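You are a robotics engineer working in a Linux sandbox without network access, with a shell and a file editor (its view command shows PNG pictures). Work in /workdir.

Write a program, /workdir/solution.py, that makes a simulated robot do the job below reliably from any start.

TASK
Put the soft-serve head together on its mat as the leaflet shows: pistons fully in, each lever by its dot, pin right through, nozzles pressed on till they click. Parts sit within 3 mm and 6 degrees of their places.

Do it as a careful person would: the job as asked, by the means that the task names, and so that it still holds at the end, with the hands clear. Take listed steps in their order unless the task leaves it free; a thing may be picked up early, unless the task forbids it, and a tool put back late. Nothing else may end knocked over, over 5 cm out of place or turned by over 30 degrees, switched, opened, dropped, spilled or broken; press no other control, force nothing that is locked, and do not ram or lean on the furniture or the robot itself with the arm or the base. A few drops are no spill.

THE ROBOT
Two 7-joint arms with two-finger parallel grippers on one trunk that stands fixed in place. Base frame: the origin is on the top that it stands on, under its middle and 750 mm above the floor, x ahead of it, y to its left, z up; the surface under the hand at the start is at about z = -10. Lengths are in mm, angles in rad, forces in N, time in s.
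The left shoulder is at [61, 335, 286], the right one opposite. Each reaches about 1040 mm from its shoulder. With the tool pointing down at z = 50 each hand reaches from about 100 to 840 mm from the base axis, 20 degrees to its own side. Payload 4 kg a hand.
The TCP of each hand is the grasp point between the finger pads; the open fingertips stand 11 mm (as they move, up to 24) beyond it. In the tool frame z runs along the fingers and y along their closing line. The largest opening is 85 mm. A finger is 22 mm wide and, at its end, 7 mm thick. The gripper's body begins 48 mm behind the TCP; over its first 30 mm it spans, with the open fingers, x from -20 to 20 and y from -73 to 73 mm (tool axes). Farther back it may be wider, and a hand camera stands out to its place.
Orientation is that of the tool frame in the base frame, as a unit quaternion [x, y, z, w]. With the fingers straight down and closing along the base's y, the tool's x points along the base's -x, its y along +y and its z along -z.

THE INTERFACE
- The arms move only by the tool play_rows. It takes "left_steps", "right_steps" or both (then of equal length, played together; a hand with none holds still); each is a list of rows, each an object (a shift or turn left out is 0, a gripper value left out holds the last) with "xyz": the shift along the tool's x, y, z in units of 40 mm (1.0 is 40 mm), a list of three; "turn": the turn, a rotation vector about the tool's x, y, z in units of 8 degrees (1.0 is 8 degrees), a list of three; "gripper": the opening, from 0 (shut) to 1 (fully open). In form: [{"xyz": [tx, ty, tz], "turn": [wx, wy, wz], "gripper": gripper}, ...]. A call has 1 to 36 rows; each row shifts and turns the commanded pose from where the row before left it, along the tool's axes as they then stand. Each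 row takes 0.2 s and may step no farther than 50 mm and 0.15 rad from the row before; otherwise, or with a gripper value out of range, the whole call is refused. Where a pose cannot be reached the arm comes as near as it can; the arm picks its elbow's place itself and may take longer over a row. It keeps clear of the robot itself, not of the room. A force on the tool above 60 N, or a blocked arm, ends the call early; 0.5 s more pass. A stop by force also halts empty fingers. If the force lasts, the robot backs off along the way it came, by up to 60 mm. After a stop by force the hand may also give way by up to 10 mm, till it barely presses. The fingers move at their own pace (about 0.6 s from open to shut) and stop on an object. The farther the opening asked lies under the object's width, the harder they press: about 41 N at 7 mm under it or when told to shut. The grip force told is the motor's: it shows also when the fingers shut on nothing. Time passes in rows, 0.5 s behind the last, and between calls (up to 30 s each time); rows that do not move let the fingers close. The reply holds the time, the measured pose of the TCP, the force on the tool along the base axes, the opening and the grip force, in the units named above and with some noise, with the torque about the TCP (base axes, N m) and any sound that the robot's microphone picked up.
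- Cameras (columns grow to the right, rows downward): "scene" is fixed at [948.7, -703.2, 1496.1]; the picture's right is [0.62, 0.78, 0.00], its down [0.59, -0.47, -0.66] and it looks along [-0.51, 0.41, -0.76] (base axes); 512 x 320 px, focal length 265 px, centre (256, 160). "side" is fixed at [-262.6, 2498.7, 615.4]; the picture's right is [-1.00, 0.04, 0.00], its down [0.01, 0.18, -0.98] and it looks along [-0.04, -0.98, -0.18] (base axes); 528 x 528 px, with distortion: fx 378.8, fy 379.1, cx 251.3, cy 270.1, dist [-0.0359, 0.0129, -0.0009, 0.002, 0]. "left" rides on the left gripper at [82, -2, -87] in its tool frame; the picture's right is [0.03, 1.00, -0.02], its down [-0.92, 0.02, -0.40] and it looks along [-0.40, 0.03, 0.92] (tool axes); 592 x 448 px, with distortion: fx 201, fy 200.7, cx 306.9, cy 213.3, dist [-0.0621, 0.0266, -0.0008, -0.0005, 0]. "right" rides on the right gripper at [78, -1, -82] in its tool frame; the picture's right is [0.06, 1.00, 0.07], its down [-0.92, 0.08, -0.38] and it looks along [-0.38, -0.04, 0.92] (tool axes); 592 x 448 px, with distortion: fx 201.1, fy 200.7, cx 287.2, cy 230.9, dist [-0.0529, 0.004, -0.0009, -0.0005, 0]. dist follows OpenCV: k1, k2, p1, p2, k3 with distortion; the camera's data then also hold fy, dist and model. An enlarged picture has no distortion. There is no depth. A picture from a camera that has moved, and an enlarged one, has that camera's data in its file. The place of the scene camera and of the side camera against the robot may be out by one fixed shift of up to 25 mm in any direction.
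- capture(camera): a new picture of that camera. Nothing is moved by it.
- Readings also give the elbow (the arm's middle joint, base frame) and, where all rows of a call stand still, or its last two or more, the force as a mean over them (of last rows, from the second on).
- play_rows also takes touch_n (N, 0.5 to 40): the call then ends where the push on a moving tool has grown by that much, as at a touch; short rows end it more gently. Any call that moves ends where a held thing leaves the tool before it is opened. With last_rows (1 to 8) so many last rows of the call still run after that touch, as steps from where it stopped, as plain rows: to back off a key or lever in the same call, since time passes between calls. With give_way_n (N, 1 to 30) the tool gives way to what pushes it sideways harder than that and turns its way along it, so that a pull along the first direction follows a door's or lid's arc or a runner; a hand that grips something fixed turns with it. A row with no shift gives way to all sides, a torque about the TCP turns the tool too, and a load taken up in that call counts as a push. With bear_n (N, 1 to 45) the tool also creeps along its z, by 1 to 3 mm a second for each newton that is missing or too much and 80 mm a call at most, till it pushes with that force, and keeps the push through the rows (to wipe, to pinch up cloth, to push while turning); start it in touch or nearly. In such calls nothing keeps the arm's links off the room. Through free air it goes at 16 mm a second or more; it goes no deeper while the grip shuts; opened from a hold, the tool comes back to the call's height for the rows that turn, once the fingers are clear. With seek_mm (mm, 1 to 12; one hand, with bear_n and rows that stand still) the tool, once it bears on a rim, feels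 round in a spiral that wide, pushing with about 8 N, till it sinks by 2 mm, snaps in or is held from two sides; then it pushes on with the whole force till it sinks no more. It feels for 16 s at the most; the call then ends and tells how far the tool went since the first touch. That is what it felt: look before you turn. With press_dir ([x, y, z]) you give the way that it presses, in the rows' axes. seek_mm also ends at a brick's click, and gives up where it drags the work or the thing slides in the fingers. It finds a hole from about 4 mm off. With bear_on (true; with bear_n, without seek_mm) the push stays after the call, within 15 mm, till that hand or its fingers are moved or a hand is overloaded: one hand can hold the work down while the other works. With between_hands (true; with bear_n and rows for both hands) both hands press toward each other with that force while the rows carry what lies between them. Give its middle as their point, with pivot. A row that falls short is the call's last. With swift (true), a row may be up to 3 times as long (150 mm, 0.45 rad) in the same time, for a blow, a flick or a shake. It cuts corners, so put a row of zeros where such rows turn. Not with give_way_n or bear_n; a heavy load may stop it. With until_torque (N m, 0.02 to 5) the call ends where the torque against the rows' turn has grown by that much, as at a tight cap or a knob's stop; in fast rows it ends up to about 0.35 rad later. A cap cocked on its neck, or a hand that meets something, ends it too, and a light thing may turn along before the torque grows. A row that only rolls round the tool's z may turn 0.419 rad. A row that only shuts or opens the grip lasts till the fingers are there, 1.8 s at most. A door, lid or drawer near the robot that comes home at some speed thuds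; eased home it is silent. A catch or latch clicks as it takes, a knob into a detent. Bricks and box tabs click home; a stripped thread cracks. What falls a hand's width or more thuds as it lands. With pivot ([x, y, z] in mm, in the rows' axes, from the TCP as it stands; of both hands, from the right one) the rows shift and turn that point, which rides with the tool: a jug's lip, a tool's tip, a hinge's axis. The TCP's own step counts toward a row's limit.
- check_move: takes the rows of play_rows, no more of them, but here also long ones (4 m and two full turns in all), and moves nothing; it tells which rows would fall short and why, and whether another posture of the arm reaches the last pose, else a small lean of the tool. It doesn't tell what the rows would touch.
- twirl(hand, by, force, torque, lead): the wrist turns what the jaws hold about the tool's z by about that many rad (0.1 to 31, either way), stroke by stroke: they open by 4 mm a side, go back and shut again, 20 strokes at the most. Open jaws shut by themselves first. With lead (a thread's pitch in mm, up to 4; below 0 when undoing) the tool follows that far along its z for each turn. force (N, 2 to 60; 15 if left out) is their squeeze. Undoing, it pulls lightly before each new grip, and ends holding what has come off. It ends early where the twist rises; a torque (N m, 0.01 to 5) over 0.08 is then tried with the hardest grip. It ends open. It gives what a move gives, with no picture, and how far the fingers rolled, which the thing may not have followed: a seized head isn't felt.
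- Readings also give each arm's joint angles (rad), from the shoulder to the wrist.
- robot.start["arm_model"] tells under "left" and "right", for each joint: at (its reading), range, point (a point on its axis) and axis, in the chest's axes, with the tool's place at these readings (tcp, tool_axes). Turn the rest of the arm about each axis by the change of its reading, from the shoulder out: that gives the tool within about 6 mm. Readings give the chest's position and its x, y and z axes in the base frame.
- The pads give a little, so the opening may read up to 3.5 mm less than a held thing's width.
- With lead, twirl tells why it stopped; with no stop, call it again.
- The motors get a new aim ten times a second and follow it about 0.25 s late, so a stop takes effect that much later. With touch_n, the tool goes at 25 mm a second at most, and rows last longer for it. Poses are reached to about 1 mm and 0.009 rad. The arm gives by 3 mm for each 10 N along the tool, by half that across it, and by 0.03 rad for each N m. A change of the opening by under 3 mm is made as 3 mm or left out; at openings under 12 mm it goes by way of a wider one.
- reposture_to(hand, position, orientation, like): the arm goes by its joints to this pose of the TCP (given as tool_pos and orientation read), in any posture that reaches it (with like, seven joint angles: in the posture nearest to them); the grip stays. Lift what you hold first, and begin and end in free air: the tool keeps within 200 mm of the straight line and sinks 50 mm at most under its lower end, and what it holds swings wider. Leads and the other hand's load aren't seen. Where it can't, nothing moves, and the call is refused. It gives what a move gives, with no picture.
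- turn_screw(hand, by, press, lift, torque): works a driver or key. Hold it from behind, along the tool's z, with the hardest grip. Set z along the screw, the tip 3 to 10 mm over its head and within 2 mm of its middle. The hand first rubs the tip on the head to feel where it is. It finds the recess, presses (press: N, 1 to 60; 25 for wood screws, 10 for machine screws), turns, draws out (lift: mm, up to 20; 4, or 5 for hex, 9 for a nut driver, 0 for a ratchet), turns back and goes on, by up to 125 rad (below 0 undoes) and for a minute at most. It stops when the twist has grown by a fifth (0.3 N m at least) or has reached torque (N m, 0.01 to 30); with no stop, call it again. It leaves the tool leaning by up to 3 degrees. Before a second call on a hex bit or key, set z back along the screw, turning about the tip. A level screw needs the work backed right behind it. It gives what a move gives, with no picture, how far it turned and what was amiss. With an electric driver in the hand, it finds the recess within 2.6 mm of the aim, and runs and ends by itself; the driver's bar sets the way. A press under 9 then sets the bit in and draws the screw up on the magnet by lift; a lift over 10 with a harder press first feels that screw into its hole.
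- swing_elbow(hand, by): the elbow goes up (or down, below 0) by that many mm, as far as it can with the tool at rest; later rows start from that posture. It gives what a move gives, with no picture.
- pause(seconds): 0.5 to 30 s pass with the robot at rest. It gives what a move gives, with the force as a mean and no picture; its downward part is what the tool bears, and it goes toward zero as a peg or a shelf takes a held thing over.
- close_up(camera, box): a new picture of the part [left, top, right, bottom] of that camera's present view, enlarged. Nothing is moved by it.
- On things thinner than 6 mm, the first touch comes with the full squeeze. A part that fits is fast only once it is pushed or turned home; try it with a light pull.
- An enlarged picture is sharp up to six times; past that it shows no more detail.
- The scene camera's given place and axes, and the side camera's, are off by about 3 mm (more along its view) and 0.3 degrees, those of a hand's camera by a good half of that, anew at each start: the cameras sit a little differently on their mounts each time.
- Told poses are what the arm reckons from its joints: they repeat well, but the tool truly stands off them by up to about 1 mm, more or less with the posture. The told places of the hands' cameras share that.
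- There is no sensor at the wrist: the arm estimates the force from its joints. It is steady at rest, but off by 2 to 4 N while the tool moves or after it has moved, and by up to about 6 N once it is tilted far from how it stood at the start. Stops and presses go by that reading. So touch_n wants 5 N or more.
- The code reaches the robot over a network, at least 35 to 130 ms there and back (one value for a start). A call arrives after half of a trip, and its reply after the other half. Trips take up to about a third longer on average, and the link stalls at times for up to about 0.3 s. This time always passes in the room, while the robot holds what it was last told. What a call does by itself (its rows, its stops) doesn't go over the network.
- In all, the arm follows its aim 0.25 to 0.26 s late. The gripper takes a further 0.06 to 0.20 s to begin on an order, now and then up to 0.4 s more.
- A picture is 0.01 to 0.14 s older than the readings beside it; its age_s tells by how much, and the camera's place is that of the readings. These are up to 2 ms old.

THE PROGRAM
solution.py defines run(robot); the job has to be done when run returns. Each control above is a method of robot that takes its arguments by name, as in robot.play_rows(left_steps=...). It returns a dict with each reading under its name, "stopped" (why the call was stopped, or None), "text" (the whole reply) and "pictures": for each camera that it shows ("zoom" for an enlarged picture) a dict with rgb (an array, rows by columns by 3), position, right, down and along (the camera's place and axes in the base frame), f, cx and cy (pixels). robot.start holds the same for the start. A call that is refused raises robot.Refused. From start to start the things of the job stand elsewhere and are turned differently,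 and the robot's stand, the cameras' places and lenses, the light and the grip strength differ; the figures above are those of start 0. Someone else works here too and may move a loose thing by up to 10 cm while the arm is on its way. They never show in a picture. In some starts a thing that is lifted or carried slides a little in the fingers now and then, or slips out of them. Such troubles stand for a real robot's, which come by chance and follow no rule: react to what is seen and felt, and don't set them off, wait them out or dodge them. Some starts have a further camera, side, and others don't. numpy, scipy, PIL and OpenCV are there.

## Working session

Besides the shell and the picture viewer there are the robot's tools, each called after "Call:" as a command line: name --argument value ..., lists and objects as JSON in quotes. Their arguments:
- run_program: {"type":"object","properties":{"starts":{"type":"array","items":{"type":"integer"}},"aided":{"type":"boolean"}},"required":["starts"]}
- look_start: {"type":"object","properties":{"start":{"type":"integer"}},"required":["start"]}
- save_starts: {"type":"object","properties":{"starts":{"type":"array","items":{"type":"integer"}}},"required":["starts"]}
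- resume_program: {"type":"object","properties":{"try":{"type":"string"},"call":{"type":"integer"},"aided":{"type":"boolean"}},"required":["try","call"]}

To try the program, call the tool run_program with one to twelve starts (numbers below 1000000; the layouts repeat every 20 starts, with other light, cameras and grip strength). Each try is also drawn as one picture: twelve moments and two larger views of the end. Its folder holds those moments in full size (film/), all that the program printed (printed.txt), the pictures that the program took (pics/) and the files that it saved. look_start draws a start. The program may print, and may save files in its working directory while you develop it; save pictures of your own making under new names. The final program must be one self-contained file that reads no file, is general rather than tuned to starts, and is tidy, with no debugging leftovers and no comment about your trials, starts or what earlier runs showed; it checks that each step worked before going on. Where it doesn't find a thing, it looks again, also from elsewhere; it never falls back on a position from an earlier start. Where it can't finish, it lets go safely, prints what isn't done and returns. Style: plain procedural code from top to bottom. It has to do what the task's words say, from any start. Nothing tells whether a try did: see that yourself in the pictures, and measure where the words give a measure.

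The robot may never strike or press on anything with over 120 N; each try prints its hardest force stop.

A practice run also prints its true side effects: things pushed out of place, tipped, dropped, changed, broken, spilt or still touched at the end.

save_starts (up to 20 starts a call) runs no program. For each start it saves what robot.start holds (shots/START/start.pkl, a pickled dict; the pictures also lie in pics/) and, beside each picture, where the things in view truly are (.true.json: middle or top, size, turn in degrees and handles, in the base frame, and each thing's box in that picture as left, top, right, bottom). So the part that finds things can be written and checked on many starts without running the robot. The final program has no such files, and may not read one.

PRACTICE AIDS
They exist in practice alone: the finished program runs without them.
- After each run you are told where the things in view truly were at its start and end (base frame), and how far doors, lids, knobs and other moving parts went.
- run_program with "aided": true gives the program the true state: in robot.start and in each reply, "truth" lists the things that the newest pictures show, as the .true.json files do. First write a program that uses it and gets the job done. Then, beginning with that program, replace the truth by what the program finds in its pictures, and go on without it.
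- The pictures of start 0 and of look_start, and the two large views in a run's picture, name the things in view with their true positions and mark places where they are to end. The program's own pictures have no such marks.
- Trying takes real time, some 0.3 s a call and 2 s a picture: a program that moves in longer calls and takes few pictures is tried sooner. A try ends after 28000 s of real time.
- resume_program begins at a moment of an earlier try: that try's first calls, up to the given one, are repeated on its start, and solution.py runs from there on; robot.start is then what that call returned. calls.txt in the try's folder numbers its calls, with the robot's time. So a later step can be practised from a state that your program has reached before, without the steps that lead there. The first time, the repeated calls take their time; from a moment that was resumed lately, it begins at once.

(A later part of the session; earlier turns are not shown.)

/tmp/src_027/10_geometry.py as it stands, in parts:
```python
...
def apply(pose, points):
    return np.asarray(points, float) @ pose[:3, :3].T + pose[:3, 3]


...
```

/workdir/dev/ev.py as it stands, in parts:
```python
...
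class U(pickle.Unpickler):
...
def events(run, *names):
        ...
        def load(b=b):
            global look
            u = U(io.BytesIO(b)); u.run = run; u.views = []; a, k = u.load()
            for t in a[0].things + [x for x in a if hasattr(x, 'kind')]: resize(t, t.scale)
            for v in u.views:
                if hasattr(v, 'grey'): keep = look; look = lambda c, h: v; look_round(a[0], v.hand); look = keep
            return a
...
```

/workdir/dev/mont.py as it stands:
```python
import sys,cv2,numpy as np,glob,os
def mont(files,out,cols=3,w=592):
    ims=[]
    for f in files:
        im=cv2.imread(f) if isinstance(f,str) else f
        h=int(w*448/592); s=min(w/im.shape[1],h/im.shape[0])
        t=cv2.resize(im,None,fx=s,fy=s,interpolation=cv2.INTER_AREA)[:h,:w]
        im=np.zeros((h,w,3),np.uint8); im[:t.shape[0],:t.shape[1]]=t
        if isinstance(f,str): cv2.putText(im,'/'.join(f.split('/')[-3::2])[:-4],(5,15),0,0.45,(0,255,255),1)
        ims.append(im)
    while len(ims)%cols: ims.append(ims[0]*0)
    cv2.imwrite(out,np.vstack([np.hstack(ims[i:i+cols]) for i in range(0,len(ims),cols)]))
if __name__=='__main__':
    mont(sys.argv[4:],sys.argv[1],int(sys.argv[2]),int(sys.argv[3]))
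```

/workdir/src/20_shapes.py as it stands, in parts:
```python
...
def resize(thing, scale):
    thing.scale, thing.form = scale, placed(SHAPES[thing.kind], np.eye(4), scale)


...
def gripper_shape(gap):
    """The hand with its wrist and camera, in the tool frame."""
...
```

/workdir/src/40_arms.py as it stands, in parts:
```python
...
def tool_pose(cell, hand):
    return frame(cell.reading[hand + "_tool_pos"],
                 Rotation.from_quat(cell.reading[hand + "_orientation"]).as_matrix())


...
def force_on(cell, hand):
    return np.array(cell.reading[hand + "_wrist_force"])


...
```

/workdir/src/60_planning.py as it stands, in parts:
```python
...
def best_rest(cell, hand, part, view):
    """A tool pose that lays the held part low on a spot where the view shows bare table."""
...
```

Call:
run_program --starts '[211,212,213,214,215,216,217,218,219,220,221,227]' --aided true

```text
start 211: the program ran to its end; ended at 833 s after 526 calls; force stops 0; side effects: none; picture: runs/034_start211/film.png
truly, at the start (base frame, mm): piston middle [686.0, 216.0, 22.0], turned 144.0 degrees; piston middle [627.0, 259.0, 22.0], turned 144.0 degrees; piston middle [568.0, 302.0, 22.0], turned 144.0 degrees; pivot pin middle [686.0, 343.0, 22.0], turned -126.0 degrees; brown lever middle [680.0, -481.0, 9.0], turned 126.0 degrees; yellow lever middle [790.0, -337.0, 13.0], turned 125.0 degrees; pink lever middle [690.0, -375.0, 13.0], turned 31.0 degrees; air bleed stopper middle [628.0, -428.0, 22.0], turned -36.0 degrees; air bleed stopper middle [830.0, -343.0, 22.0], turned -90.0 degrees; star nozzle middle [705.0, -238.0, 24.0], turned 37.0 degrees; star nozzle middle [646.0, -281.0, 23.0], turned -53.0 degrees; star nozzle middle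 [589.0, -325.0, 24.0], turned 39.0 degrees; soft-serve head leaflet middle [370.0, -100.0, 128.0], turned 92.0 degrees; dispenser block middle [640.0, -57.0, 35.0], turned 8.0 degrees; lever drying board middle [687.0, -330.0, 15.0], turned 127.0 degrees; rubber bar mat middle [637.0, -36.0, -1.0], turned 98.0 degrees
truly, at the end (base frame, mm): piston middle [691.0, -34.0, 24.0], turned 5.0 degrees; piston middle [590.0, -42.0, 24.0], turned 5.0 degrees; piston middle [641.0, -38.0, 24.0], turned 5.0 degrees; pivot pin middle [646.0, -27.0, 58.0], turned -86.0 degrees; brown lever middle [590.0, -29.0, 77.0], turned 5.0 degrees; yellow lever middle [640.0, -25.0, 77.0], turned 4.0 degrees; pink lever middle [690.0, -21.0, 77.0], turned 5.0 degrees; air bleed stopper middle [619.0, -71.0, 46.0], turned -36.0 degrees; air bleed stopper middle [669.0, -67.0, 46.0], turned -40.0 degrees; star nozzle middle [696.0, -96.0, 25.0], turned 5.0 degrees; star nozzle middle [646.0, -100.0, 25.0], turned 5.0 degrees; star nozzle middle [596.0, -105.0, 25.0], turned 5.0 degrees; lever drying board middle [687.0, -330.0, 15.0], turned 127.0 degrees; piston drying board middle [646.0, 286.0, 10.0], turned 54.0 degrees; blue napkin middle [170.0, -490.0, 13.0], its own corners [[273.0, -556.0, -4.0], [275.0, -463.0, -4.0], [67.0, -491.0, -4.0], [196.0, -559.0, 20.0]], 25% lying open
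the yellow lever slipped out of the fingers
The head is put together.

start 212: the program ran to its end; ended at 890 s after 536 calls; force stops 0; side effects: none; picture: runs/034_start212/film.png
truly, at the start (base frame, mm): piston middle [646.0, 112.0, 22.0], turned -4.0 degrees; piston middle [570.0, 118.0, 22.0], turned -4.0 degrees; piston middle [493.0, 124.0, 22.0], turned -3.0 degrees; pivot pin middle [578.0, 229.0, 22.0], turned -94.0 degrees; brown lever middle [450.0, -436.0, 10.0], turned 5.0 degrees; yellow lever middle [674.0, -490.0, 13.0], turned 176.0 degrees; pink lever middle [552.0, -448.0, 13.0], turned 93.0 degrees; air bleed stopper middle [707.0, -404.0, 23.0], turned 131.0 degrees; air bleed stopper middle [664.0, -453.0, 23.0], turned -147.0 degrees; star nozzle middle [665.0, -336.0, 24.0], turned -58.0 degrees; star nozzle middle [588.0, -329.0, 24.0], turned -5.0 degrees; star nozzle middle [518.0, -315.0, 24.0], turned -107.0 degrees; soft-serve head leaflet middle [283.0, -121.0, 127.0], turned 84.0 degrees; lever drying board middle [585.0, -396.0, 15.0], turned 85.0 degrees; piston drying board middle [573.0, 154.0, 10.0], turned 86.0 degrees; dispenser block middle [553.0, -138.0, 36.0], turned -2.0 degrees
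truly, at the end (base frame, mm): piston middle [555.0, -121.0, 25.0], turned -2.0 degrees; piston middle [502.0, -119.0, 25.0], turned -2.0 degrees; piston middle [609.0, -123.0, 25.0], turned -2.0 degrees; pivot pin middle [562.0, -110.0, 61.0], turned -92.0 degrees; brown lever middle [502.0, -106.0, 80.0], turned -2.0 degrees; yellow lever middle [556.0, -106.0, 80.0], turned -2.0 degrees; pink lever middle [610.0, -108.0, 80.0], turned -2.0 degrees; air bleed stopper middle [581.0, -155.0, 47.0], turned 143.0 degrees; air bleed stopper middle [527.0, -152.0, 47.0], turned 133.0 degrees; star nozzle middle [606.0, -190.0, 25.0], turned -4.0 degrees; star nozzle middle [500.0, -186.0, 25.0], turned -1.0 degrees; star nozzle middle [553.0, -187.0, 25.0], turned -1.0 degrees; lever drying board middle [585.0, -396.0, 15.0], turned 85.0 degrees; tea cup middle [108.0, 651.0, 210.0], turned 118.0 degrees; dispenser block middle [555.0, -145.0, 36.0], turned -2.0 degrees; piston drying board middle [573.0, 154.0, 10.0], turned 86.0 degrees
truly, parts that move: brown cake box lid flap turns from 90 (shut) to 0 (open) degrees: 0 at the start, 0 to 0 on the way, 0 at the end; brown cake box lid turns from 90 (shut) to 0 (open) degrees: 0 at the start, 0 to 0 on the way, 0 at the end
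the piston lies turned in the fingers
The head is put together.

start 213: the program ran to its end; ended at 1052 s after 644 calls; force stops 0; side effects: none; picture: runs/034_start213/film.png
truly, at the start (base frame, mm): piston middle [691.0, 230.0, 23.0], turned -169.0 degrees; piston middle [621.0, 216.0, 23.0], turned 11.0 degrees; piston middle [553.0, 203.0, 23.0], turned -169.0 degrees; pivot pin middle [601.0, 315.0, 23.0], turned -79.0 degrees; brown lever middle [711.0, -350.0, 55.0], turned 32.0 degrees; yellow lever middle [779.0, -391.0, 15.0], turned -79.0 degrees; pink lever middle [734.0, -310.0, 14.0], turned 76.0 degrees; air bleed stopper middle [650.0, -350.0, 24.0], turned 52.0 degrees; air bleed stopper middle [701.0, -279.0, 24.0], turned -172.0 degrees; star nozzle middle [787.0, -201.0, 24.0], turned -166.0 degrees; star nozzle middle [717.0, -213.0, 25.0], turned 10.0 degrees; star nozzle middle [648.0, -225.0, 24.0], turned -170.0 degrees; soft-serve head leaflet middle [377.0, -83.0, 130.0], turned 101.0 degrees; piston drying board middle [615.0, 248.0, 11.0], turned 101.0 degrees; dispenser block middle [654.0, -34.0, 35.0], turned 10.0 degrees; rubber bar mat middle [650.0, -14.0, 1.0], turned 100.0 degrees
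truly, at the end (base frame, mm): piston middle [695.0, -22.0, 25.0], turned 8.0 degrees; piston middle [599.0, -34.0, 25.0], turned 8.0 degrees; piston middle [646.0, -28.0, 25.0], turned 8.0 degrees; pivot pin middle [651.0, -17.0, 58.0], turned -82.0 degrees; brown lever middle [596.0, -22.0, 76.0], turned 7.0 degrees; yellow lever middle [645.0, -16.0, 76.0], turned 8.0 degrees; pink lever middle [693.0, -9.0, 76.0], turned 10.0 degrees; air bleed stopper middle [627.0, -61.0, 46.0], turned -51.0 degrees; air bleed stopper middle [675.0, -55.0, 46.0], turned -132.0 degrees; star nozzle middle [703.0, -81.0, 26.0], turned 8.0 degrees; star nozzle middle [607.0, -95.0, 26.0], turned 9.0 degrees; star nozzle middle [655.0, -88.0, 26.0], turned 8.0 degrees; piston drying board middle [616.0, 248.0, 11.0], turned 101.0 degrees; lever drying board middle [730.0, -273.0, 17.0], turned 100.0 degrees; blue napkin middle [193.0, -479.0, 15.0], its own corners [[298.0, -542.0, -2.0], [297.0, -449.0, -2.0], [90.0, -482.0, -2.0], [221.0, -547.0, 22.0]], 25% lying open
the nozzle slipped out of the fingers
the nozzle lies where the fingers can't get at it
the stopper doesn't go in
the pink lever has to be taken in another grip
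The head is put together.

start 214: the program ran to its end; ended at 865 s after 539 calls; force stops 0; side effects: none; picture: runs/034_start214/film.png
truly, at the start (base frame, mm): piston middle [401.0, 403.0, 15.0], turned -140.0 degrees; piston middle [347.0, 358.0, 15.0], turned -140.0 degrees; piston middle [294.0, 313.0, 16.0], turned -140.0 degrees; pivot pin middle [282.0, 434.0, 16.0], turned -50.0 degrees; brown lever middle [600.0, -152.0, 7.0], turned 47.0 degrees; yellow lever middle [795.0, 4.0, 3.0], turned -133.0 degrees; pink lever middle [657.0, -102.0, 17.0], turned -41.0 degrees; air bleed stopper middle [760.0, -38.0, 16.0], turned -151.0 degrees; air bleed stopper middle [668.0, -117.0, 16.0], turned -119.0 degrees; star nozzle middle [655.0, 43.0, 17.0], turned 47.0 degrees; star nozzle middle [608.0, -7.0, 17.0], turned -125.0 degrees; star nozzle middle [564.0, -56.0, 17.0], turned 133.0 degrees; piston drying board middle [326.0, 383.0, 4.0], turned 130.0 degrees; dispenser block middle [498.0, 147.0, 28.0], turned 32.0 degrees; rubber bar mat middle [486.0, 165.0, -7.0], turned 122.0 degrees; blue napkin middle [244.0, -440.0, 8.0], its own corners [[365.0, -458.0, -9.0], [329.0, -372.0, -9.0], [150.0, -482.0, -9.0], [296.0, -492.0, 15.0]], 25% lying open
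truly, at the end (base frame, mm): piston middle [455.0, 127.0, 18.0], turned 33.0 degrees; piston middle [494.0, 153.0, 18.0], turned 33.0 degrees; piston middle [535.0, 180.0, 18.0], turned 33.0 degrees; pivot pin middle [494.0, 165.0, 51.0], turned -57.0 degrees; brown lever middle [447.0, 138.0, 68.0], turned 32.0 degrees; yellow lever middle [488.0, 164.0, 68.0], turned 33.0 degrees; pink lever middle [528.0, 191.0, 68.0], turned 33.0 degrees; air bleed stopper middle [531.0, 142.0, 39.0], turned -117.0 degrees; air bleed stopper middle [491.0, 115.0, 39.0], turned -118.0 degrees; star nozzle middle [568.0, 130.0, 19.0], turned 33.0 degrees; star nozzle middle [528.0, 103.0, 19.0], turned 33.0 degrees; star nozzle middle [487.0, 76.0, 19.0], turned 34.0 degrees; piston drying board middle [326.0, 384.0, 4.0], turned 130.0 degrees; blue napkin middle [244.0, -440.0, 8.0], its own corners [[365.0, -458.0, -9.0], [329.0, -372.0, -9.0], [150.0, -482.0, -9.0], [296.0, -492.0, 15.0]], 25% lying open; rubber bar mat middle [486.0, 165.0, -7.0], turned 122.0 degrees; dispenser block middle [506.0, 135.0, 28.0], turned 33.0 degrees
The head is put together.

start 215: the program ran to its end; ended at 983 s after 556 calls; force stops 0; side effects: none; picture: runs/034_start215/film.png
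truly, at the start (base frame, mm): piston middle [645.0, 362.0, 22.0], turned 172.0 degrees; piston middle [572.0, 373.0, 23.0], turned 172.0 degrees; piston middle [499.0, 383.0, 22.0], turned 172.0 degrees; pivot pin middle [585.0, 477.0, 23.0], turned -98.0 degrees; brown lever middle [465.0, -317.0, 4.0], turned -115.0 degrees; yellow lever middle [598.0, -228.0, 14.0], turned -158.0 degrees; pink lever middle [491.0, -112.0, 14.0], turned 52.0 degrees; air bleed stopper middle [455.0, -178.0, 23.0], turned 20.0 degrees; air bleed stopper middle [655.0, -219.0, 13.0], turned -149.0 degrees; star nozzle middle [579.0, -91.0, 24.0], turned -9.0 degrees; star nozzle middle [507.0, -78.0, 24.0], turned -61.0 degrees; star nozzle middle [438.0, -67.0, 24.0], turned -14.0 degrees; soft-serve head leaflet middle [233.0, 137.0, 129.0], turned 77.0 degrees; dispenser block middle [513.0, 100.0, 36.0], turned -11.0 degrees; rubber bar mat middle [517.0, 122.0, -1.0], turned 79.0 degrees; lever drying board middle [499.0, -143.0, 16.0], turned 81.0 degrees
truly, at the end (base frame, mm): piston middle [572.0, 116.0, 25.0], turned -11.0 degrees; piston middle [522.0, 126.0, 26.0], turned 168.0 degrees; piston middle [471.0, 137.0, 25.0], turned -12.0 degrees; pivot pin middle [530.0, 136.0, 60.0], turned 79.0 degrees; brown lever middle [474.0, 150.0, 78.0], turned -12.0 degrees; yellow lever middle [524.0, 140.0, 78.0], turned -12.0 degrees; pink lever middle [574.0, 129.0, 78.0], turned -11.0 degrees; air bleed stopper middle [491.0, 101.0, 47.0], turned -72.0 degrees; air bleed stopper middle [540.0, 91.0, 47.0], turned -147.0 degrees; star nozzle middle [509.0, 64.0, 26.0], turned -12.0 degrees; star nozzle middle [559.0, 54.0, 26.0], turned -12.0 degrees; star nozzle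 middle [459.0, 74.0, 26.0], turned -11.0 degrees; piston drying board middle [577.0, 408.0, 10.0], turned 82.0 degrees; lever drying board middle [498.0, -143.0, 16.0], turned 81.0 degrees
the piston slipped out of the fingers
the piston slipped out of the fingers
The head is put together.

start 216: the program ran to its end; ended at 972 s after 598 calls; force stops 0; side effects: none; picture: runs/034_start216/film.png
truly, at the start (base frame, mm): piston middle [703.0, 470.0, 17.0], turned -153.0 degrees; piston middle [637.0, 436.0, 17.0], turned -153.0 degrees; piston middle [572.0, 403.0, 17.0], turned -153.0 degrees; pivot pin middle [587.0, 529.0, 17.0], turned -63.0 degrees; brown lever middle [492.0, -127.0, 8.0], turned 62.0 degrees; yellow lever middle [714.0, -180.0, 8.0], turned -89.0 degrees; pink lever middle [615.0, -99.0, 49.0], turned -10.0 degrees; air bleed stopper middle [665.0, -74.0, 18.0], turned -95.0 degrees; air bleed stopper middle [570.0, -208.0, 8.0], turned 24.0 degrees; star nozzle middle [704.0, -41.0, 19.0], turned 71.0 degrees; star nozzle middle [632.0, -28.0, 19.0], turned 75.0 degrees; star nozzle middle [558.0, -15.0, 19.0], turned -12.0 degrees; soft-serve head leaflet middle [300.0, 88.0, 123.0], turned 92.0 degrees; piston drying board middle [621.0, 466.0, 5.0], turned 117.0 degrees; dispenser block middle [592.0, 154.0, 30.0], turned -6.0 degrees; lever drying board middle [617.0, -91.0, 10.0], turned 80.0 degrees
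truly, at the end (base frame, mm): piston middle [641.0, 173.0, 19.0], turned 4.0 degrees; piston middle [590.0, 170.0, 19.0], turned 3.0 degrees; piston middle [539.0, 167.0, 19.0], turned 3.0 degrees; pivot pin middle [595.0, 181.0, 53.0], turned -86.0 degrees; brown lever middle [538.0, 180.0, 72.0], turned 3.0 degrees; yellow lever middle [590.0, 184.0, 72.0], turned 5.0 degrees; pink lever middle [640.0, 187.0, 72.0], turned 3.0 degrees; air bleed stopper middle [567.0, 137.0, 41.0], turned -49.0 degrees; air bleed stopper middle [618.0, 140.0, 41.0], turned -139.0 degrees; star nozzle middle [544.0, 103.0, 20.0], turned 5.0 degrees; star nozzle middle [645.0, 110.0, 20.0], turned -175.0 degrees; star nozzle middle [594.0, 106.0, 20.0], turned 1.0 degrees; piston drying board middle [621.0, 466.0, 5.0], turned 117.0 degrees; rubber bar mat middle [594.0, 173.0, -7.0], turned 84.0 degrees; dispenser block middle [592.0, 147.0, 30.0], turned 4.0 degrees
truly, parts that move: brown cake box right lid wing turns from 90 (shut) to 0 (open) degrees: 0 at the start, 0 to 0 on the way, 0 at the end; brown cake box back wall turns from 90 (shut) to 0 (open) degrees: -0 at the start, -0 to -0 on the way, -0 at the end; brown cake box inner wall turns from 90 (shut) to 0 (open) degrees: 0 at the start, 0 to 0 on the way, 0 at the end
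the piston is no longer where it lay
The head is put together.

start 217: the program ran to its end; ended at 983 s after 573 calls; force stops 0; side effects: none; picture: runs/034_start217/film.png
truly, at the start (base frame, mm): piston middle [741.0, 371.0, 23.0], turned 164.0 degrees; piston middle [672.0, 390.0, 23.0], turned 164.0 degrees; piston middle [603.0, 410.0, 23.0], turned 164.0 degrees; pivot pin middle [699.0, 490.0, 23.0], turned -106.0 degrees; brown lever middle [448.0, -84.0, 5.0], turned 57.0 degrees; yellow lever middle [743.0, -192.0, 12.0], turned 3.0 degrees; pink lever middle [638.0, -136.0, 15.0], turned 37.0 degrees; air bleed stopper middle [612.0, -255.0, 14.0], turned 127.0 degrees; air bleed stopper middle [793.0, -187.0, 14.0], turned -9.0 degrees; star nozzle middle [702.0, -79.0, 25.0], turned -7.0 degrees; star nozzle middle [630.0, -70.0, 25.0], turned 3.0 degrees; star nozzle middle [558.0, -60.0, 25.0], turned 124.0 degrees; soft-serve head leaflet middle [346.0, 101.0, 130.0], turned 77.0 degrees; dispenser block middle [630.0, 116.0, 36.0], turned -9.0 degrees; rubber bar mat middle [633.0, 137.0, 1.0], turned 81.0 degrees; piston drying board middle [680.0, 423.0, 12.0], turned 74.0 degrees
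truly, at the end (base frame, mm): piston middle [681.0, 129.0, 26.0], turned -8.0 degrees; piston middle [581.0, 142.0, 26.0], turned -8.0 degrees; piston middle [631.0, 135.0, 26.0], turned -8.0 degrees; pivot pin middle [638.0, 145.0, 60.0], turned -98.0 degrees; brown lever middle [583.0, 155.0, 78.0], turned -8.0 degrees; yellow lever middle [633.0, 148.0, 78.0], turned -7.0 degrees; pink lever middle [683.0, 142.0, 78.0], turned -7.0 degrees; air bleed stopper middle [602.0, 107.0, 47.0], turned -27.0 degrees; air bleed stopper middle [652.0, 101.0, 47.0], turned -137.0 degrees; star nozzle middle [573.0, 80.0, 26.0], turned -7.0 degrees; star nozzle middle [623.0, 73.0, 27.0], turned -8.0 degrees; star nozzle middle [672.0, 66.0, 27.0], turned -10.0 degrees; piston drying board middle [681.0, 423.0, 12.0], turned 74.0 degrees; lever drying board middle [620.0, -132.0, 17.0], turned 83.0 degrees
The head is put together.

start 218: the program ran to its end; ended at 875 s after 538 calls; force stops 0; side effects: none; picture: runs/034_start218/film.png
truly, at the start (base frame, mm): piston middle [745.0, 187.0, 22.0], turned -156.0 degrees; piston middle [672.0, 154.0, 22.0], turned -156.0 degrees; piston middle [600.0, 121.0, 22.0], turned -156.0 degrees; pivot pin middle [624.0, 257.0, 23.0], turned -66.0 degrees; brown lever middle [624.0, -377.0, 13.0], turned -7.0 degrees; yellow lever middle [803.0, -439.0, 9.0], turned 166.0 degrees; pink lever middle [709.0, -390.0, 24.0], turned 142.0 degrees; air bleed stopper middle [532.0, -420.0, 23.0], turned 47.0 degrees; air bleed stopper middle [719.0, -461.0, 23.0], turned 166.0 degrees; star nozzle middle [753.0, -345.0, 24.0], turned -77.0 degrees; star nozzle middle [675.0, -325.0, 24.0], turned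 -15.0 degrees; star nozzle middle [598.0, -305.0, 24.0], turned -14.0 degrees; soft-serve head leaflet middle [353.0, -172.0, 127.0], turned 88.0 degrees; dispenser block middle [628.0, -124.0, 36.0], turned 0.0 degrees; rubber bar mat middle [628.0, -105.0, -3.0], turned 90.0 degrees; piston drying board middle [657.0, 187.0, 9.0], turned 114.0 degrees
truly, at the end (base frame, mm): piston middle [686.0, -99.0, 25.0], turned -1.0 degrees; piston middle [574.0, -98.0, 24.0], turned -1.0 degrees; piston middle [630.0, -98.0, 24.0], turned -1.0 degrees; pivot pin middle [637.0, -87.0, 62.0], turned -91.0 degrees; brown lever middle [575.0, -83.0, 82.0], turned -2.0 degrees; yellow lever middle [630.0, -84.0, 82.0], turned -1.0 degrees; pink lever middle [686.0, -85.0, 82.0], turned -2.0 degrees; air bleed stopper middle [658.0, -133.0, 48.0], turned 121.0 degrees; air bleed stopper middle [601.0, -132.0, 48.0], turned 28.0 degrees; star nozzle middle [684.0, -168.0, 25.0], turned -1.0 degrees; star nozzle middle [574.0, -166.0, 25.0], turned 0.0 degrees; star nozzle middle [629.0, -167.0, 25.0], turned -1.0 degrees; lever drying board middle [661.0, -393.0, 15.0], turned 76.0 degrees; tea cup middle [159.0, 648.0, 209.0], turned 120.0 degrees; soft-serve head leaflet middle [353.0, -172.0, 127.0], turned 88.0 degrees; piston drying board middle [657.0, 188.0, 9.0], turned 115.0 degrees
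The head is put together.

start 219: the program ran to its end; ended at 891 s after 538 calls; force stops 0; side effects: none; picture: runs/034_start219/film.png
truly, at the start (base frame, mm): piston middle [707.0, 124.0, 18.0], turned 171.0 degrees; piston middle [632.0, 137.0, 18.0], turned 171.0 degrees; piston middle [557.0, 149.0, 18.0], turned 171.0 degrees; pivot pin middle [648.0, 245.0, 19.0], turned -99.0 degrees; brown lever middle [564.0, -377.0, 9.0], turned -7.0 degrees; yellow lever middle [778.0, -509.0, 6.0], turned 100.0 degrees; pink lever middle [644.0, -401.0, 9.0], turned -7.0 degrees; air bleed stopper middle [786.0, -399.0, 19.0], turned -14.0 degrees; air bleed stopper middle [617.0, -414.0, 19.0], turned 140.0 degrees; star nozzle middle [768.0, -327.0, 20.0], turned -113.0 degrees; star nozzle middle [692.0, -319.0, 20.0], turned 82.0 degrees; star nozzle middle [617.0, -310.0, 20.0], turned -71.0 degrees; soft-serve head leaflet middle [373.0, -111.0, 124.0], turned 89.0 degrees; lever drying board middle [688.0, -385.0, 12.0], turned 83.0 degrees; dispenser block middle [643.0, -113.0, 32.0], turned 3.0 degrees; rubber bar mat middle [642.0, -93.0, -6.0], turned 93.0 degrees
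truly, at the end (base frame, mm): piston middle [696.0, -93.0, 21.0], turned 2.0 degrees; piston middle [590.0, -95.0, 21.0], turned 1.0 degrees; piston middle [644.0, -94.0, 21.0], turned 1.0 degrees; pivot pin middle [649.0, -82.0, 57.0], turned -89.0 degrees; brown lever middle [590.0, -81.0, 76.0], turned 2.0 degrees; yellow lever middle [643.0, -80.0, 76.0], turned 1.0 degrees; pink lever middle [696.0, -78.0, 76.0], turned 1.0 degrees; air bleed stopper middle [618.0, -126.0, 44.0], turned -102.0 degrees; air bleed stopper middle [671.0, -126.0, 44.0], turned 122.0 degrees; star nozzle middle [592.0, -161.0, 22.0], turned 1.0 degrees; star nozzle middle [698.0, -159.0, 22.0], turned 2.0 degrees; star nozzle middle [645.0, -159.0, 22.0], turned 1.0 degrees; lever drying board middle [687.0, -385.0, 12.0], turned 83.0 degrees; tea cup middle [136.0, 636.0, 206.0], turned 123.0 degrees; piston drying board middle [637.0, 172.0, 6.0], turned 81.0 degrees; blue napkin middle [133.0, -499.0, 8.0], its own corners [[229.0, -575.0, -8.0], [240.0, -482.0, -8.0], [30.0, -490.0, -8.0], [152.0, -570.0, 16.0]], 25% lying open
the yellow lever slipped out of the fingers
The head is put together.

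start 220: the program ran to its end; ended at 1204 s after 706 calls; force stops 0; side effects: none; picture: runs/034_start220/film.png
truly, at the start (base frame, mm): piston middle [423.0, 436.0, 16.0], turned 57.0 degrees; piston middle [384.0, 376.0, 16.0], turned -123.0 degrees; piston middle [345.0, 316.0, 16.0], turned -123.0 degrees; pivot pin middle [297.0, 431.0, 16.0], turned -33.0 degrees; brown lever middle [649.0, -169.0, 15.0], turned 71.0 degrees; yellow lever middle [822.0, -94.0, 1.0], turned 122.0 degrees; pink lever middle [645.0, -110.0, 17.0], turned -9.0 degrees; air bleed stopper middle [771.0, 23.0, 17.0], turned -102.0 degrees; air bleed stopper middle [713.0, -128.0, 17.0], turned -40.0 degrees; star nozzle middle [703.0, 49.0, 18.0], turned 27.0 degrees; star nozzle middle [639.0, 17.0, 18.0], turned -25.0 degrees; star nozzle middle [575.0, -16.0, 18.0], turned -90.0 degrees; piston drying board middle [356.0, 394.0, 4.0], turned 147.0 degrees; blue napkin middle [275.0, -458.0, 7.0], its own corners [[397.0, -472.0, -9.0], [357.0, -387.0, -9.0], [183.0, -504.0, -9.0], [329.0, -508.0, 15.0]], 25% lying open; dispenser block middle [508.0, 138.0, 29.0], turned 34.0 degrees; rubber bar mat middle [496.0, 155.0, -7.0], turned 124.0 degrees
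truly, at the end (base frame, mm): piston middle [539.0, 178.0, 19.0], turned -142.0 degrees; piston middle [460.0, 116.0, 19.0], turned 38.0 degrees; piston middle [499.0, 148.0, 19.0], turned 38.0 degrees; pivot pin middle [498.0, 159.0, 52.0], turned -52.0 degrees; brown lever middle [452.0, 127.0, 70.0], turned 38.0 degrees; yellow lever middle [491.0, 158.0, 70.0], turned 39.0 degrees; pink lever middle [531.0, 189.0, 70.0], turned 38.0 degrees; air bleed stopper middle [538.0, 139.0, 40.0], turned -10.0 degrees; air bleed stopper middle [499.0, 108.0, 40.0], turned -108.0 degrees; star nozzle middle [499.0, 68.0, 19.0], turned -141.0 degrees; star nozzle middle [577.0, 129.0, 19.0], turned 38.0 degrees; star nozzle middle [538.0, 99.0, 19.0], turned 38.0 degrees; piston drying board middle [355.0, 395.0, 4.0], turned 147.0 degrees; blue napkin middle [275.0, -458.0, 7.0], its own corners [[397.0, -472.0, -9.0], [357.0, -387.0, -9.0], [183.0, -504.0, -9.0], [329.0, -508.0, 15.0]], 25% lying open; rubber bar mat middle [496.0, 155.0, -7.0], turned 124.0 degrees; dispenser block middle [513.0, 130.0, 29.0], turned 38.0 degrees
truly, parts that move: brown cake box right front ear turns from 90 (shut) to 0 (open) degrees: -0 at the start, -0 to -0 on the way, -0 at the end
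the piston doesn't sit in the fingers as thought
the piston doesn't sit in the fingers as thought
the left hand finds no free way
the piston doesn't sit in the fingers as thought
the piston doesn't sit in the fingers as thought
the yellow lever slipped out of the fingers
The head is put together.

start 221: the program ran to its end; ended at 1125 s after 638 calls; force stops 12, the hardest at 126 N; side effects: none; picture: runs/034_start221/film.png
truly, at the start (base frame, mm): piston middle [608.0, 169.0, 25.0], turned 161.0 degrees; piston middle [542.0, 191.0, 25.0], turned 161.0 degrees; piston middle [476.0, 214.0, 25.0], turned 161.0 degrees; pivot pin middle [573.0, 287.0, 25.0], turned -109.0 degrees; brown lever middle [450.0, -390.0, 14.0], turned -14.0 degrees; yellow lever middle [646.0, -477.0, 16.0], turned -118.0 degrees; pink lever middle [578.0, -493.0, 57.0], turned 147.0 degrees; air bleed stopper middle [472.0, -455.0, 25.0], turned 33.0 degrees; air bleed stopper middle [591.0, -420.0, 25.0], turned -22.0 degrees; star nozzle middle [652.0, -350.0, 26.0], turned -99.0 degrees; star nozzle middle [586.0, -340.0, 26.0], turned 167.0 degrees; star nozzle middle [514.0, -325.0, 26.0], turned 79.0 degrees; piston drying board middle [552.0, 222.0, 13.0], turned 71.0 degrees; soft-serve head leaflet middle [267.0, -54.0, 132.0], turned 99.0 degrees; dispenser block middle [551.0, -119.0, 38.0], turned 1.0 degrees; rubber bar mat middle [551.0, -99.0, 3.0], turned 91.0 degrees
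truly, at the end (base frame, mm): piston middle [597.0, -101.0, 28.0], turned 0.0 degrees; piston middle [500.0, -102.0, 28.0], turned 1.0 degrees; piston middle [549.0, -102.0, 28.0], turned 1.0 degrees; pivot pin middle [554.0, -91.0, 61.0], turned -89.0 degrees; brown lever middle [500.0, -89.0, 78.0], turned 2.0 degrees; yellow lever middle [548.0, -89.0, 78.0], turned 1.0 degrees; pink lever middle [597.0, -88.0, 78.0], turned 1.0 degrees; air bleed stopper middle [526.0, -132.0, 49.0], turned 152.0 degrees; air bleed stopper middle [574.0, -131.0, 49.0], turned 117.0 degrees; star nozzle middle [501.0, -163.0, 29.0], turned 2.0 degrees; star nozzle middle [550.0, -162.0, 29.0], turned 1.0 degrees; star nozzle middle [598.0, -161.0, 29.0], turned 1.0 degrees; lever drying board middle [571.0, -399.0, 18.0], turned 77.0 degrees; piston drying board middle [552.0, 222.0, 13.0], turned 71.0 degrees; dispenser block middle [549.0, -123.0, 38.0], turned 1.0 degrees
truly, parts that move: brown cake box back wall turns from 90 (shut) to 0 (open) degrees: -0 at the start, -0 to -0 on the way, -0 at the end; brown cake box lid flap turns from 90 (shut) to 0 (open) degrees: 0 at the start, 0 to 0 on the way, 0 at the end; brown cake box left lid wing turns from 90 (shut) to 0 (open) degrees: 0 at the start, 0 to 0 on the way, 0 at the end; brown cake box right front ear turns from 90 (shut) to 0 (open) degrees: -0 at the start, -0 to -0 on the way, -0 at the end; brown cake box right side turns from 90 (shut) to 0 (open) degrees: 0 at the start, 0 to 0 on the way, 0 at the end
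the left hand finds no free way
the left hand finds no free way
the left hand finds no free way
the piston has to be taken in another grip
the yellow lever slipped out of the fingers
The head is put together.

start 227: the program ran to its end; ended at 862 s after 547 calls; force stops 0; side effects: none; picture: runs/034_start227/film.png
truly, at the start (base frame, mm): piston middle [620.0, 31.0, 25.0], turned -9.0 degrees; piston middle [546.0, 43.0, 25.0], turned -9.0 degrees; piston middle [472.0, 55.0, 25.0], turned -9.0 degrees; pivot pin middle [563.0, 148.0, 25.0], turned 81.0 degrees; brown lever middle [349.0, -507.0, 13.0], turned 77.0 degrees; yellow lever middle [578.0, -554.0, 16.0], turned -20.0 degrees; pink lever middle [554.0, -492.0, 16.0], turned -133.0 degrees; air bleed stopper middle [640.0, -530.0, 16.0], turned 179.0 degrees; air bleed stopper middle [437.0, -548.0, 16.0], turned -36.0 degrees; star nozzle middle [594.0, -406.0, 27.0], turned -20.0 degrees; star nozzle middle [524.0, -379.0, 27.0], turned -103.0 degrees; star nozzle middle [453.0, -353.0, 27.0], turned -87.0 degrees; lever drying board middle [504.0, -442.0, 18.0], turned 70.0 degrees; piston drying board middle [552.0, 77.0, 13.0], turned 81.0 degrees; dispenser block middle [500.0, -180.0, 39.0], turned -6.0 degrees; rubber bar mat middle [503.0, -160.0, 2.0], turned 84.0 degrees
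truly, at the end (base frame, mm): piston middle [504.0, -158.0, 28.0], turned -9.0 degrees; piston middle [453.0, -149.0, 28.0], turned -10.0 degrees; piston middle [555.0, -167.0, 28.0], turned -9.0 degrees; pivot pin middle [512.0, -148.0, 63.0], turned -99.0 degrees; brown lever middle [454.0, -136.0, 82.0], turned -10.0 degrees; yellow lever middle [506.0, -144.0, 82.0], turned -10.0 degrees; pink lever middle [558.0, -153.0, 82.0], turned -10.0 degrees; air bleed stopper middle [473.0, -185.0, 50.0], turned -65.0 degrees; air bleed stopper middle [525.0, -194.0, 50.0], turned -151.0 degrees; star nozzle middle [544.0, -231.0, 29.0], turned -11.0 degrees; star nozzle middle [442.0, -213.0, 29.0], turned -9.0 degrees; star nozzle middle [493.0, -222.0, 29.0], turned -10.0 degrees; lever drying board middle [504.0, -442.0, 18.0], turned 70.0 degrees; dispenser block middle [500.0, -181.0, 39.0], turned -10.0 degrees; tea cup middle [117.0, 639.0, 214.0], turned 114.0 degrees; rubber bar mat middle [503.0, -160.0, 2.0], turned 84.0 degrees
truly, parts that move: brown cake box front wall turns from 90 (shut) to 0 (open) degrees: -0 at the start, -0 to -0 on the way, -0 at the end; brown cake box inner wall turns from 90 (shut) to 0 (open) degrees: 0 at the start, 0 to 0 on the way, 0 at the end; brown cake box lid flap turns from 90 (shut) to 0 (open) degrees: 0 at the start, 0 to 0 on the way, 0 at the end
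The head is put together.
```

```bash
cd /workdir && n=$(grep -n "TEXT" runs/034_start221/log.txt | grep -v "changed by as much\|snap" | head -1 | cut -d: -f1); sed -n "$((n-14)),$((n+48))p" runs/034_start221/log.txt | cut -c1-330 | sed 's/  */ /g'
```

```text
 159.1 #73 c87 . recognise nozzle 59% [66, 73] <[ 502.2 -322.4 25.4] z[ 0.98 -0.18 0.01] x[-0.02 -0.01 1. ]> err[-1.3 0.62 -0.46]
 159.1 #74 c90 . recognise stopper 35% [59, 74] None 
 159.1 #74 c92 . recognise stopper 57% [44, 74] <[ 589.1 -420.7 5.1] z[ 0. -0.01 1. ] x[ 1. -0. -0.]> err[-1.9 -0.86 -3.68]
 159.1 #74 c92 fit_part piston 
 159.1 #74 c92 . pick_up piston 
 159.1 #74 c105 . . best_pick piston -> {hand=left tool=<[19. 0. 2.1] z[-0.71 0. 0.71] x[-0.71 0. -0.71]> width=20.47 opening=36.47}
 183.7 #77 c105 . . follow piston True 0.80 [77] 9 moved [-0.21 0.01 1.24] 0.2deg err[-0.07 0.22 0.44] 
 187.4 #80 c105 . . . glide left 25 10 True off [-0.59 -0.27 -0.02] rot [-0.02 -0.17 -0.04] F [-0.59 1.11 1. ] oth [0.11 1.1 0.5 ] [559. 223.2 44.3]
 188.6 #81 c105 . . close_on left piston -> True
 188.6 #81 c105 . . grab left 20.4
 190.1 #82 c105 . pick_up -> left
 190.1 #83 c105 . follow piston True 0.75 [83] 1 moved [-0.06 0.44 0.21] 0.3deg err[ 0.06 -0.28 -0.07] 
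 190.1 #83 c105 . hand_over left piston 
 190.1 #83 c105 . . lay_down left piston 
 197.7 #87 c106 . . . TEXT reposture_to stopped (left hand): the force on the tool passed its limit at 78 N (the readings are from after the stop); the commanded pose is now the measured one
 203.8 #88 c106 . . . stand_aside right -> True
 203.8 #89 c106 . . . TEXT reposture_to stopped (left hand): the force on the tool passed its limit at 74 N (the readings are from after the stop); the commanded pose is now the measured one
 205.1 #90 c106 . . . . TEXT reposture_to stopped (left hand): the force on the tool passed its limit at 66 N (the readings are from after the stop); the commanded pose is now the measured one
 209.5 #91 c106 . . . stand_aside left -> True
 209.5 #92 c106 . . . TEXT reposture_to stopped (left hand): the force on the tool passed its limit at 92 N (the readings are from after the stop); the commanded pose is now the measured one
 212.4 #92 c106 withdraw 
 212.4 #92 c106 fit_part piston 
 212.4 #93 c106 . follow piston True 0.72 [93] 1 moved [ 0.58 -1.08 1.2 ] 0.4deg err[-0.22 1.05 0.54] 
 212.4 #93 c106 . hand_over left piston 
 212.4 #93 c106 . . lay_down left piston 
 216.1 #96 c106 . . . TEXT reposture_to stopped (left hand): the force on the tool passed its limit at 60 N (the readings are from after the stop); the commanded pose is now the measured one
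 220.1 #97 c106 . . . stand_aside right -> True
 220.1 #98 c106 . . . TEXT reposture_to stopped (left hand): the force on the tool passed its limit at 126 N (the readings are from after the stop); the commanded pose is now the measured one
 221.3 #99 c106 . . . . TEXT reposture_to stopped (left hand): the force on the tool passed its limit at 68 N (the readings are from after the stop); the commanded pose is now the measured one
 225.2 #100 c106 . . . stand_aside left -> True
 225.2 #101 c106 . . . TEXT reposture_to stopped (left hand): the force on the tool passed its limit at 83 N (the readings are from after the stop); the commanded pose is now the measured one
 228.0 #101 c106 withdraw 
 228.0 #101 c106 lay_down left piston 
 231.4 #104 c107 . TEXT reposture_to stopped (left hand): the force on the tool passed its limit at 122 N (the readings are from after the stop); the commanded pose is now the measured one
 235.8 #105 c107 . stand_aside right -> True
 235.8 #106 c107 . TEXT reposture_to stopped (left hand): the force on the tool passed its limit at 89 N (the readings are from after the stop); the commanded pose is now the measured one
 237.0 #107 c107 . . TEXT reposture_to stopped (left hand): the force on the tool passed its limit at 67 N (the readings are from after the stop); the commanded pose is now the measured one
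 241.1 #108 c107 . stand_aside left -> True
 241.1 #109 c107 . TEXT reposture_to stopped (left hand): the force on the tool passed its limit at 74 N (the readings are from after the stop); the commanded pose is now the measured one
 244.0 #109 c107 withdraw 
 244.0 #109 c107 fit_part piston 
 244.0 #110 c107 . follow piston True 0.74 [110] 1 moved [-0.33 1.81 -2.37] 0.3deg err[-0.1 -0.87 0.41] 
 244.0 #110 c107 . hand_over left piston 
 244.0 #110 c107 . . lay_down left piston 
 250.7 #114 c107 . . . . TEXT play_rows stopped in row 2 (left hand): the force on the tool changed by as much as was asked; the commanded pose now lies on the row's line, as far along as the tool got
 251.7 #114 c107 . . . glide left 20 6 False off [ 5.86 -3.24 36.32] rot [ 1.52 2.13 -2.17] F [-1.1 0.11 -1.3 ] oth [ 0.8 -0.41 0.6 ] 
 251.7 #114 c107 . . . let_go left 32.40 
 251.7 #115 c107 . . . . TEXT play_rows heard: thud
 253.9 #116 c107 . . . LOSE the piston was laid down
 253.9 #116 c107 withdraw 
 253.9 #116 c107 fit_part piston 
 253.9 #116 c107 . find_again piston 
 253.9 #117 c107 . . . TEXT reposture_to stopped (left hand): the arm was blocked (hand on something outside); the commanded pose is now the measured one
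 257.6 #118 c107 . . stand_aside left -> True
 258.4 #119 c107 . . stand_aside right -> True
 258.4 #119 c107 . . search [piston] [523.59 397.49 46.45] 
 265.9 #126 c110 . . . recognise piston 73% [123, 126] <[530.7 446.2 10.1] z[-0.16 -0.99 0. ] x[ 0.02 -0. 1. ]> err[0.62 0.07 0.08]
 265.9 #126 c110 . pick_up piston 
 265.9 #126 c110 . . best_pick piston -> {hand=left tool=<[18.4 0. 83.7] z[-1. 0. -0.] x[ 0. 0. -1.]> width=20.47 opening=36.47}
 273.1 #129 c110 . . follow piston True 0.75 [129] 9 moved [-0.3 0.07 0.22] 0.1deg err[0.32 0.14 0.3 ] 
 277.1 #132 c110 . . . glide left 25 10 True off [ 0.28 -0.37 0.29] rot [ 0.08 0.01 -0.08] F [-1. 0.11 1.1 ] oth [ 1.3 -0.42 0.9 ] [521.8 357. 28.9]
 278.3 #133 c110 . . close_on left piston -> True
 278.3 #133 c110 . . grab left 20.4
```

View /workdir/runs/034_start221/film.png

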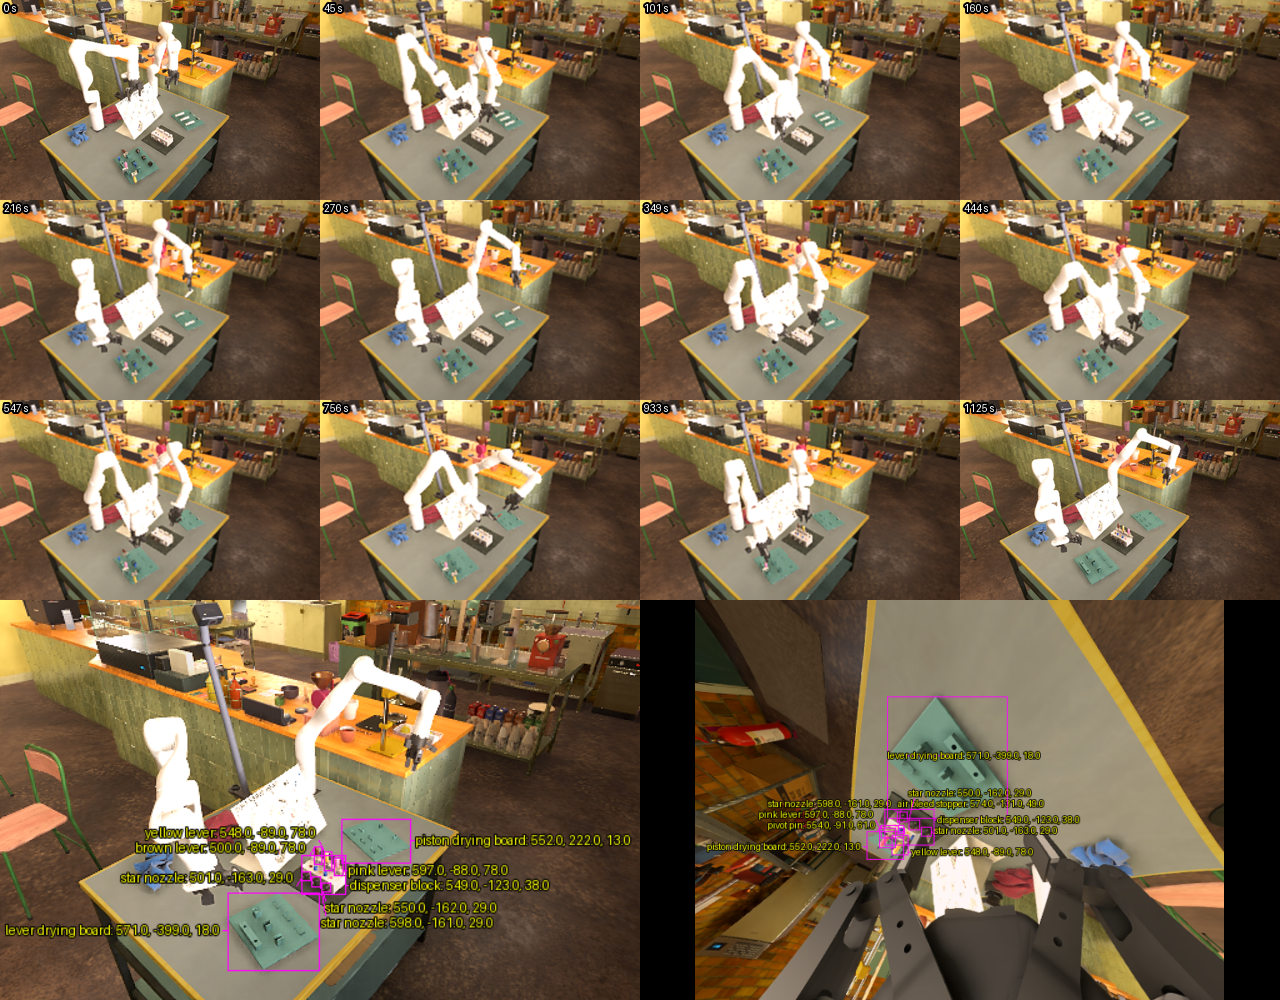

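```bash
cd /workdir && cat > /tmp/x.py <<'EOF'
exec(open('/workdir/dev/ev.py').read())
for e in events('034_start221', 'best_rest'):
    a = e.load(); cell = a[0]; r = best_rest(*a)
    P = apply(r, gripper_shape(20).skin)
    print(e.n, r[:3,3], 'z', r[:3,2], 'x', r[:3,0], 'table', cell.table)
    for y in range(480, 760, 40):
        k = (P[:,1] > y); print('    y>', y, P[k][P[k,2].argmin()] if k.any() else '', end='')
    print()
cv2.imwrite('v/a.jpg', np.hstack([a[3].rgb[:,:,::-1], cv2.resize(cv2.imread('runs/034_start221/film/04_216s.png')[:300,200:600], (597,448))]))
for e in events('034_start221', 'travel'):
    if 86 <= e.n <= 118:
        cell = e.load()[0]; t = tool_pose(cell, 'left'); print(e.n, t[:3,3], t[:3,2], force_on(cell,'left'), cell.reading['left_elbow'])
EOF
python /tmp/x.py
```

```text
85 [499.36 435.68  29.86] z [ 0.35 -0.61 -0.71] x [-0.35  0.61 -0.71] table 0.7595887022040948
    y> 480 [414.77 532.18  11.47]    y> 520 [414.77 532.18  11.47]    y> 560 [454.19 563.92  19.25]    y> 600 [447.19 600.7   94.21]    y> 640 [378.57 644.88 206.37]    y> 680 [383.88 681.69 244.32]    y> 720 
95 [498.59 436.38  28.68] z [ 0.35 -0.61 -0.71] x [-0.35  0.61 -0.71] table 0.7595887022040948
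    y> 480 [414.   532.88  10.3 ]    y> 520 [414.   532.88  10.3 ]    y> 560 [453.42 564.62  18.07]    y> 600 [459.55 600.    85.25]    y> 640 [377.8  645.58 205.19]    y> 680 [383.11 682.4  243.14]    y> 720 
103 [498.59 436.38  28.68] z [ 0.35 -0.61 -0.71] x [-0.35  0.61 -0.71] table 0.7595887022040948
    y> 480 [414.   532.88  10.3 ]    y> 520 [414.   532.88  10.3 ]    y> 560 [453.42 564.62  18.07]    y> 600 [459.55 600.    85.25]    y> 640 [377.8  645.58 205.19]    y> 680 [383.11 682.4  243.14]    y> 720 
112 [522.1  440.67  31.28] z [-0.   -0.71 -0.71] x [ 0.17  0.7  -0.7 ] table 0.7595887022040948
    y> 480 [515.19 568.51  10.92]    y> 520 [515.19 568.51  10.92]    y> 560 [515.19 568.51  10.92]    y> 600 [487.68 606.99  82.75]    y> 640 [529.74 644.55 173.88]    y> 680 [530.09 681.74 208.28]    y> 720 [518.09 724.1  249.9 ]
87 [502.1 402.1 115.8] [ 0.29 -0.55 -0.78] [-2.4 -0.7 -1.4] [273.0, 470.1, 619.8]
88 [501.7 402.  116.8] [ 0.29 -0.56 -0.78] [-1.5 -1.3  0.7] [272.9, 471.1, 620.1]
89 [499.3 400.2 109.8] [ 0.26 -0.52 -0.82] [  1.6 -10.2   4.4] [278.1, 456.1, 623.1]
90 [495.9 393.  114. ] [ 0.14 -0.58 -0.8 ] [-1.5  0.1 -1.3] [291.0, 465.9, 610.1]
91 [519.8 420.3 340.2] [ 0.   -0.34 -0.94] [-0.7 -0.7 -2.1] [229.1, 408.1, 662.9]
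93 [547.8 432.2 111.3] [ 0.2  -0.56 -0.81] [-1.2 -1.1  2.1] [313.9, 474.0, 588.1]
95 [476.3 344.9 227.1] [ 0.26 -0.07 -0.96] [-1.3  0.  -3. ] [136.0, 343.0, 699.0]
96 [483.1 398.3  98.6] [ 0.1  -0.5  -0.86] [-0.7 -0.2 -0.6] [292.0, 455.0, 613.9]
97 [483.1 398.2  98.3] [ 0.1  -0.5  -0.86] [-0.8 -0.9 -0.5] [292.0, 454.1, 614.0]
98 [478.3 398.9  96.1] [ 0.02 -0.5  -0.87] [-5.  -1.6 -2.1] [304.0, 446.0, 607.9]
99 [472.9 397.  100.9] [-0.03 -0.53 -0.85] [-1.5  1.4 -1.3] [307.0, 457.0, 603.0]
100 [519.9 420.  339.7] [-0.   -0.34 -0.94] [ 0.1  0.5 -1.5] [230.0, 409.0, 663.0]
101 [547.4 426.9 109. ] [ 0.16 -0.55 -0.82] [ 4.3 -7.   1.2] [316.0, 472.1, 588.0]
103 [476.5 344.6 227.5] [ 0.26 -0.07 -0.96] [-0.8  0.2 -1.9] [134.9, 344.3, 700.0]
104 [494.4 399.8  98.4] [ 0.12 -0.51 -0.85] [-0.4 -3.5  0.8] [295.9, 452.2, 612.1]
105 [494.1 400.3  98.5] [ 0.12 -0.51 -0.85] [-0.8 -0.4 -1.2] [297.0, 454.1, 611.2]
106 [494.9 402.6  95.6] [ 0.16 -0.48 -0.86] [ 4.8 -3.8  0.2] [291.0, 448.1, 617.1]
107 [485.5 397.7 101.2] [-0.01 -0.53 -0.85] [-1.2  0.1 -2.2] [310.1, 457.1, 600.0]
108 [520.2 420.1 340.1] [-0.   -0.34 -0.94] [-0.9 -0.1 -2.7] [230.0, 407.9, 662.9]
110 [542.8 426.1 109.7] [ 0.14 -0.57 -0.81] [ 0.6 -2.9 -0.5] [320.0, 474.1, 582.9]
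112 [476.5 344.7 227.5] [ 0.26 -0.07 -0.96] [-1.9  0.2 -1.9] [136.0, 342.8, 700.0]
116 [533.  460.6  99.1] [-0.07 -0.69 -0.72] [  6.9 -18.1 -13.4] [348.0, 533.9, 515.1]
117 [515.1 453.9  98.6] [-0.15 -0.56 -0.81] [ 0.7 -1.7 -4.4] [341.9, 507.1, 542.2]
118 [519.6 419.7 340.4] [ 0.   -0.34 -0.94] [-1.3 -0.8 -1. ] [227.0, 408.9, 663.9]
```

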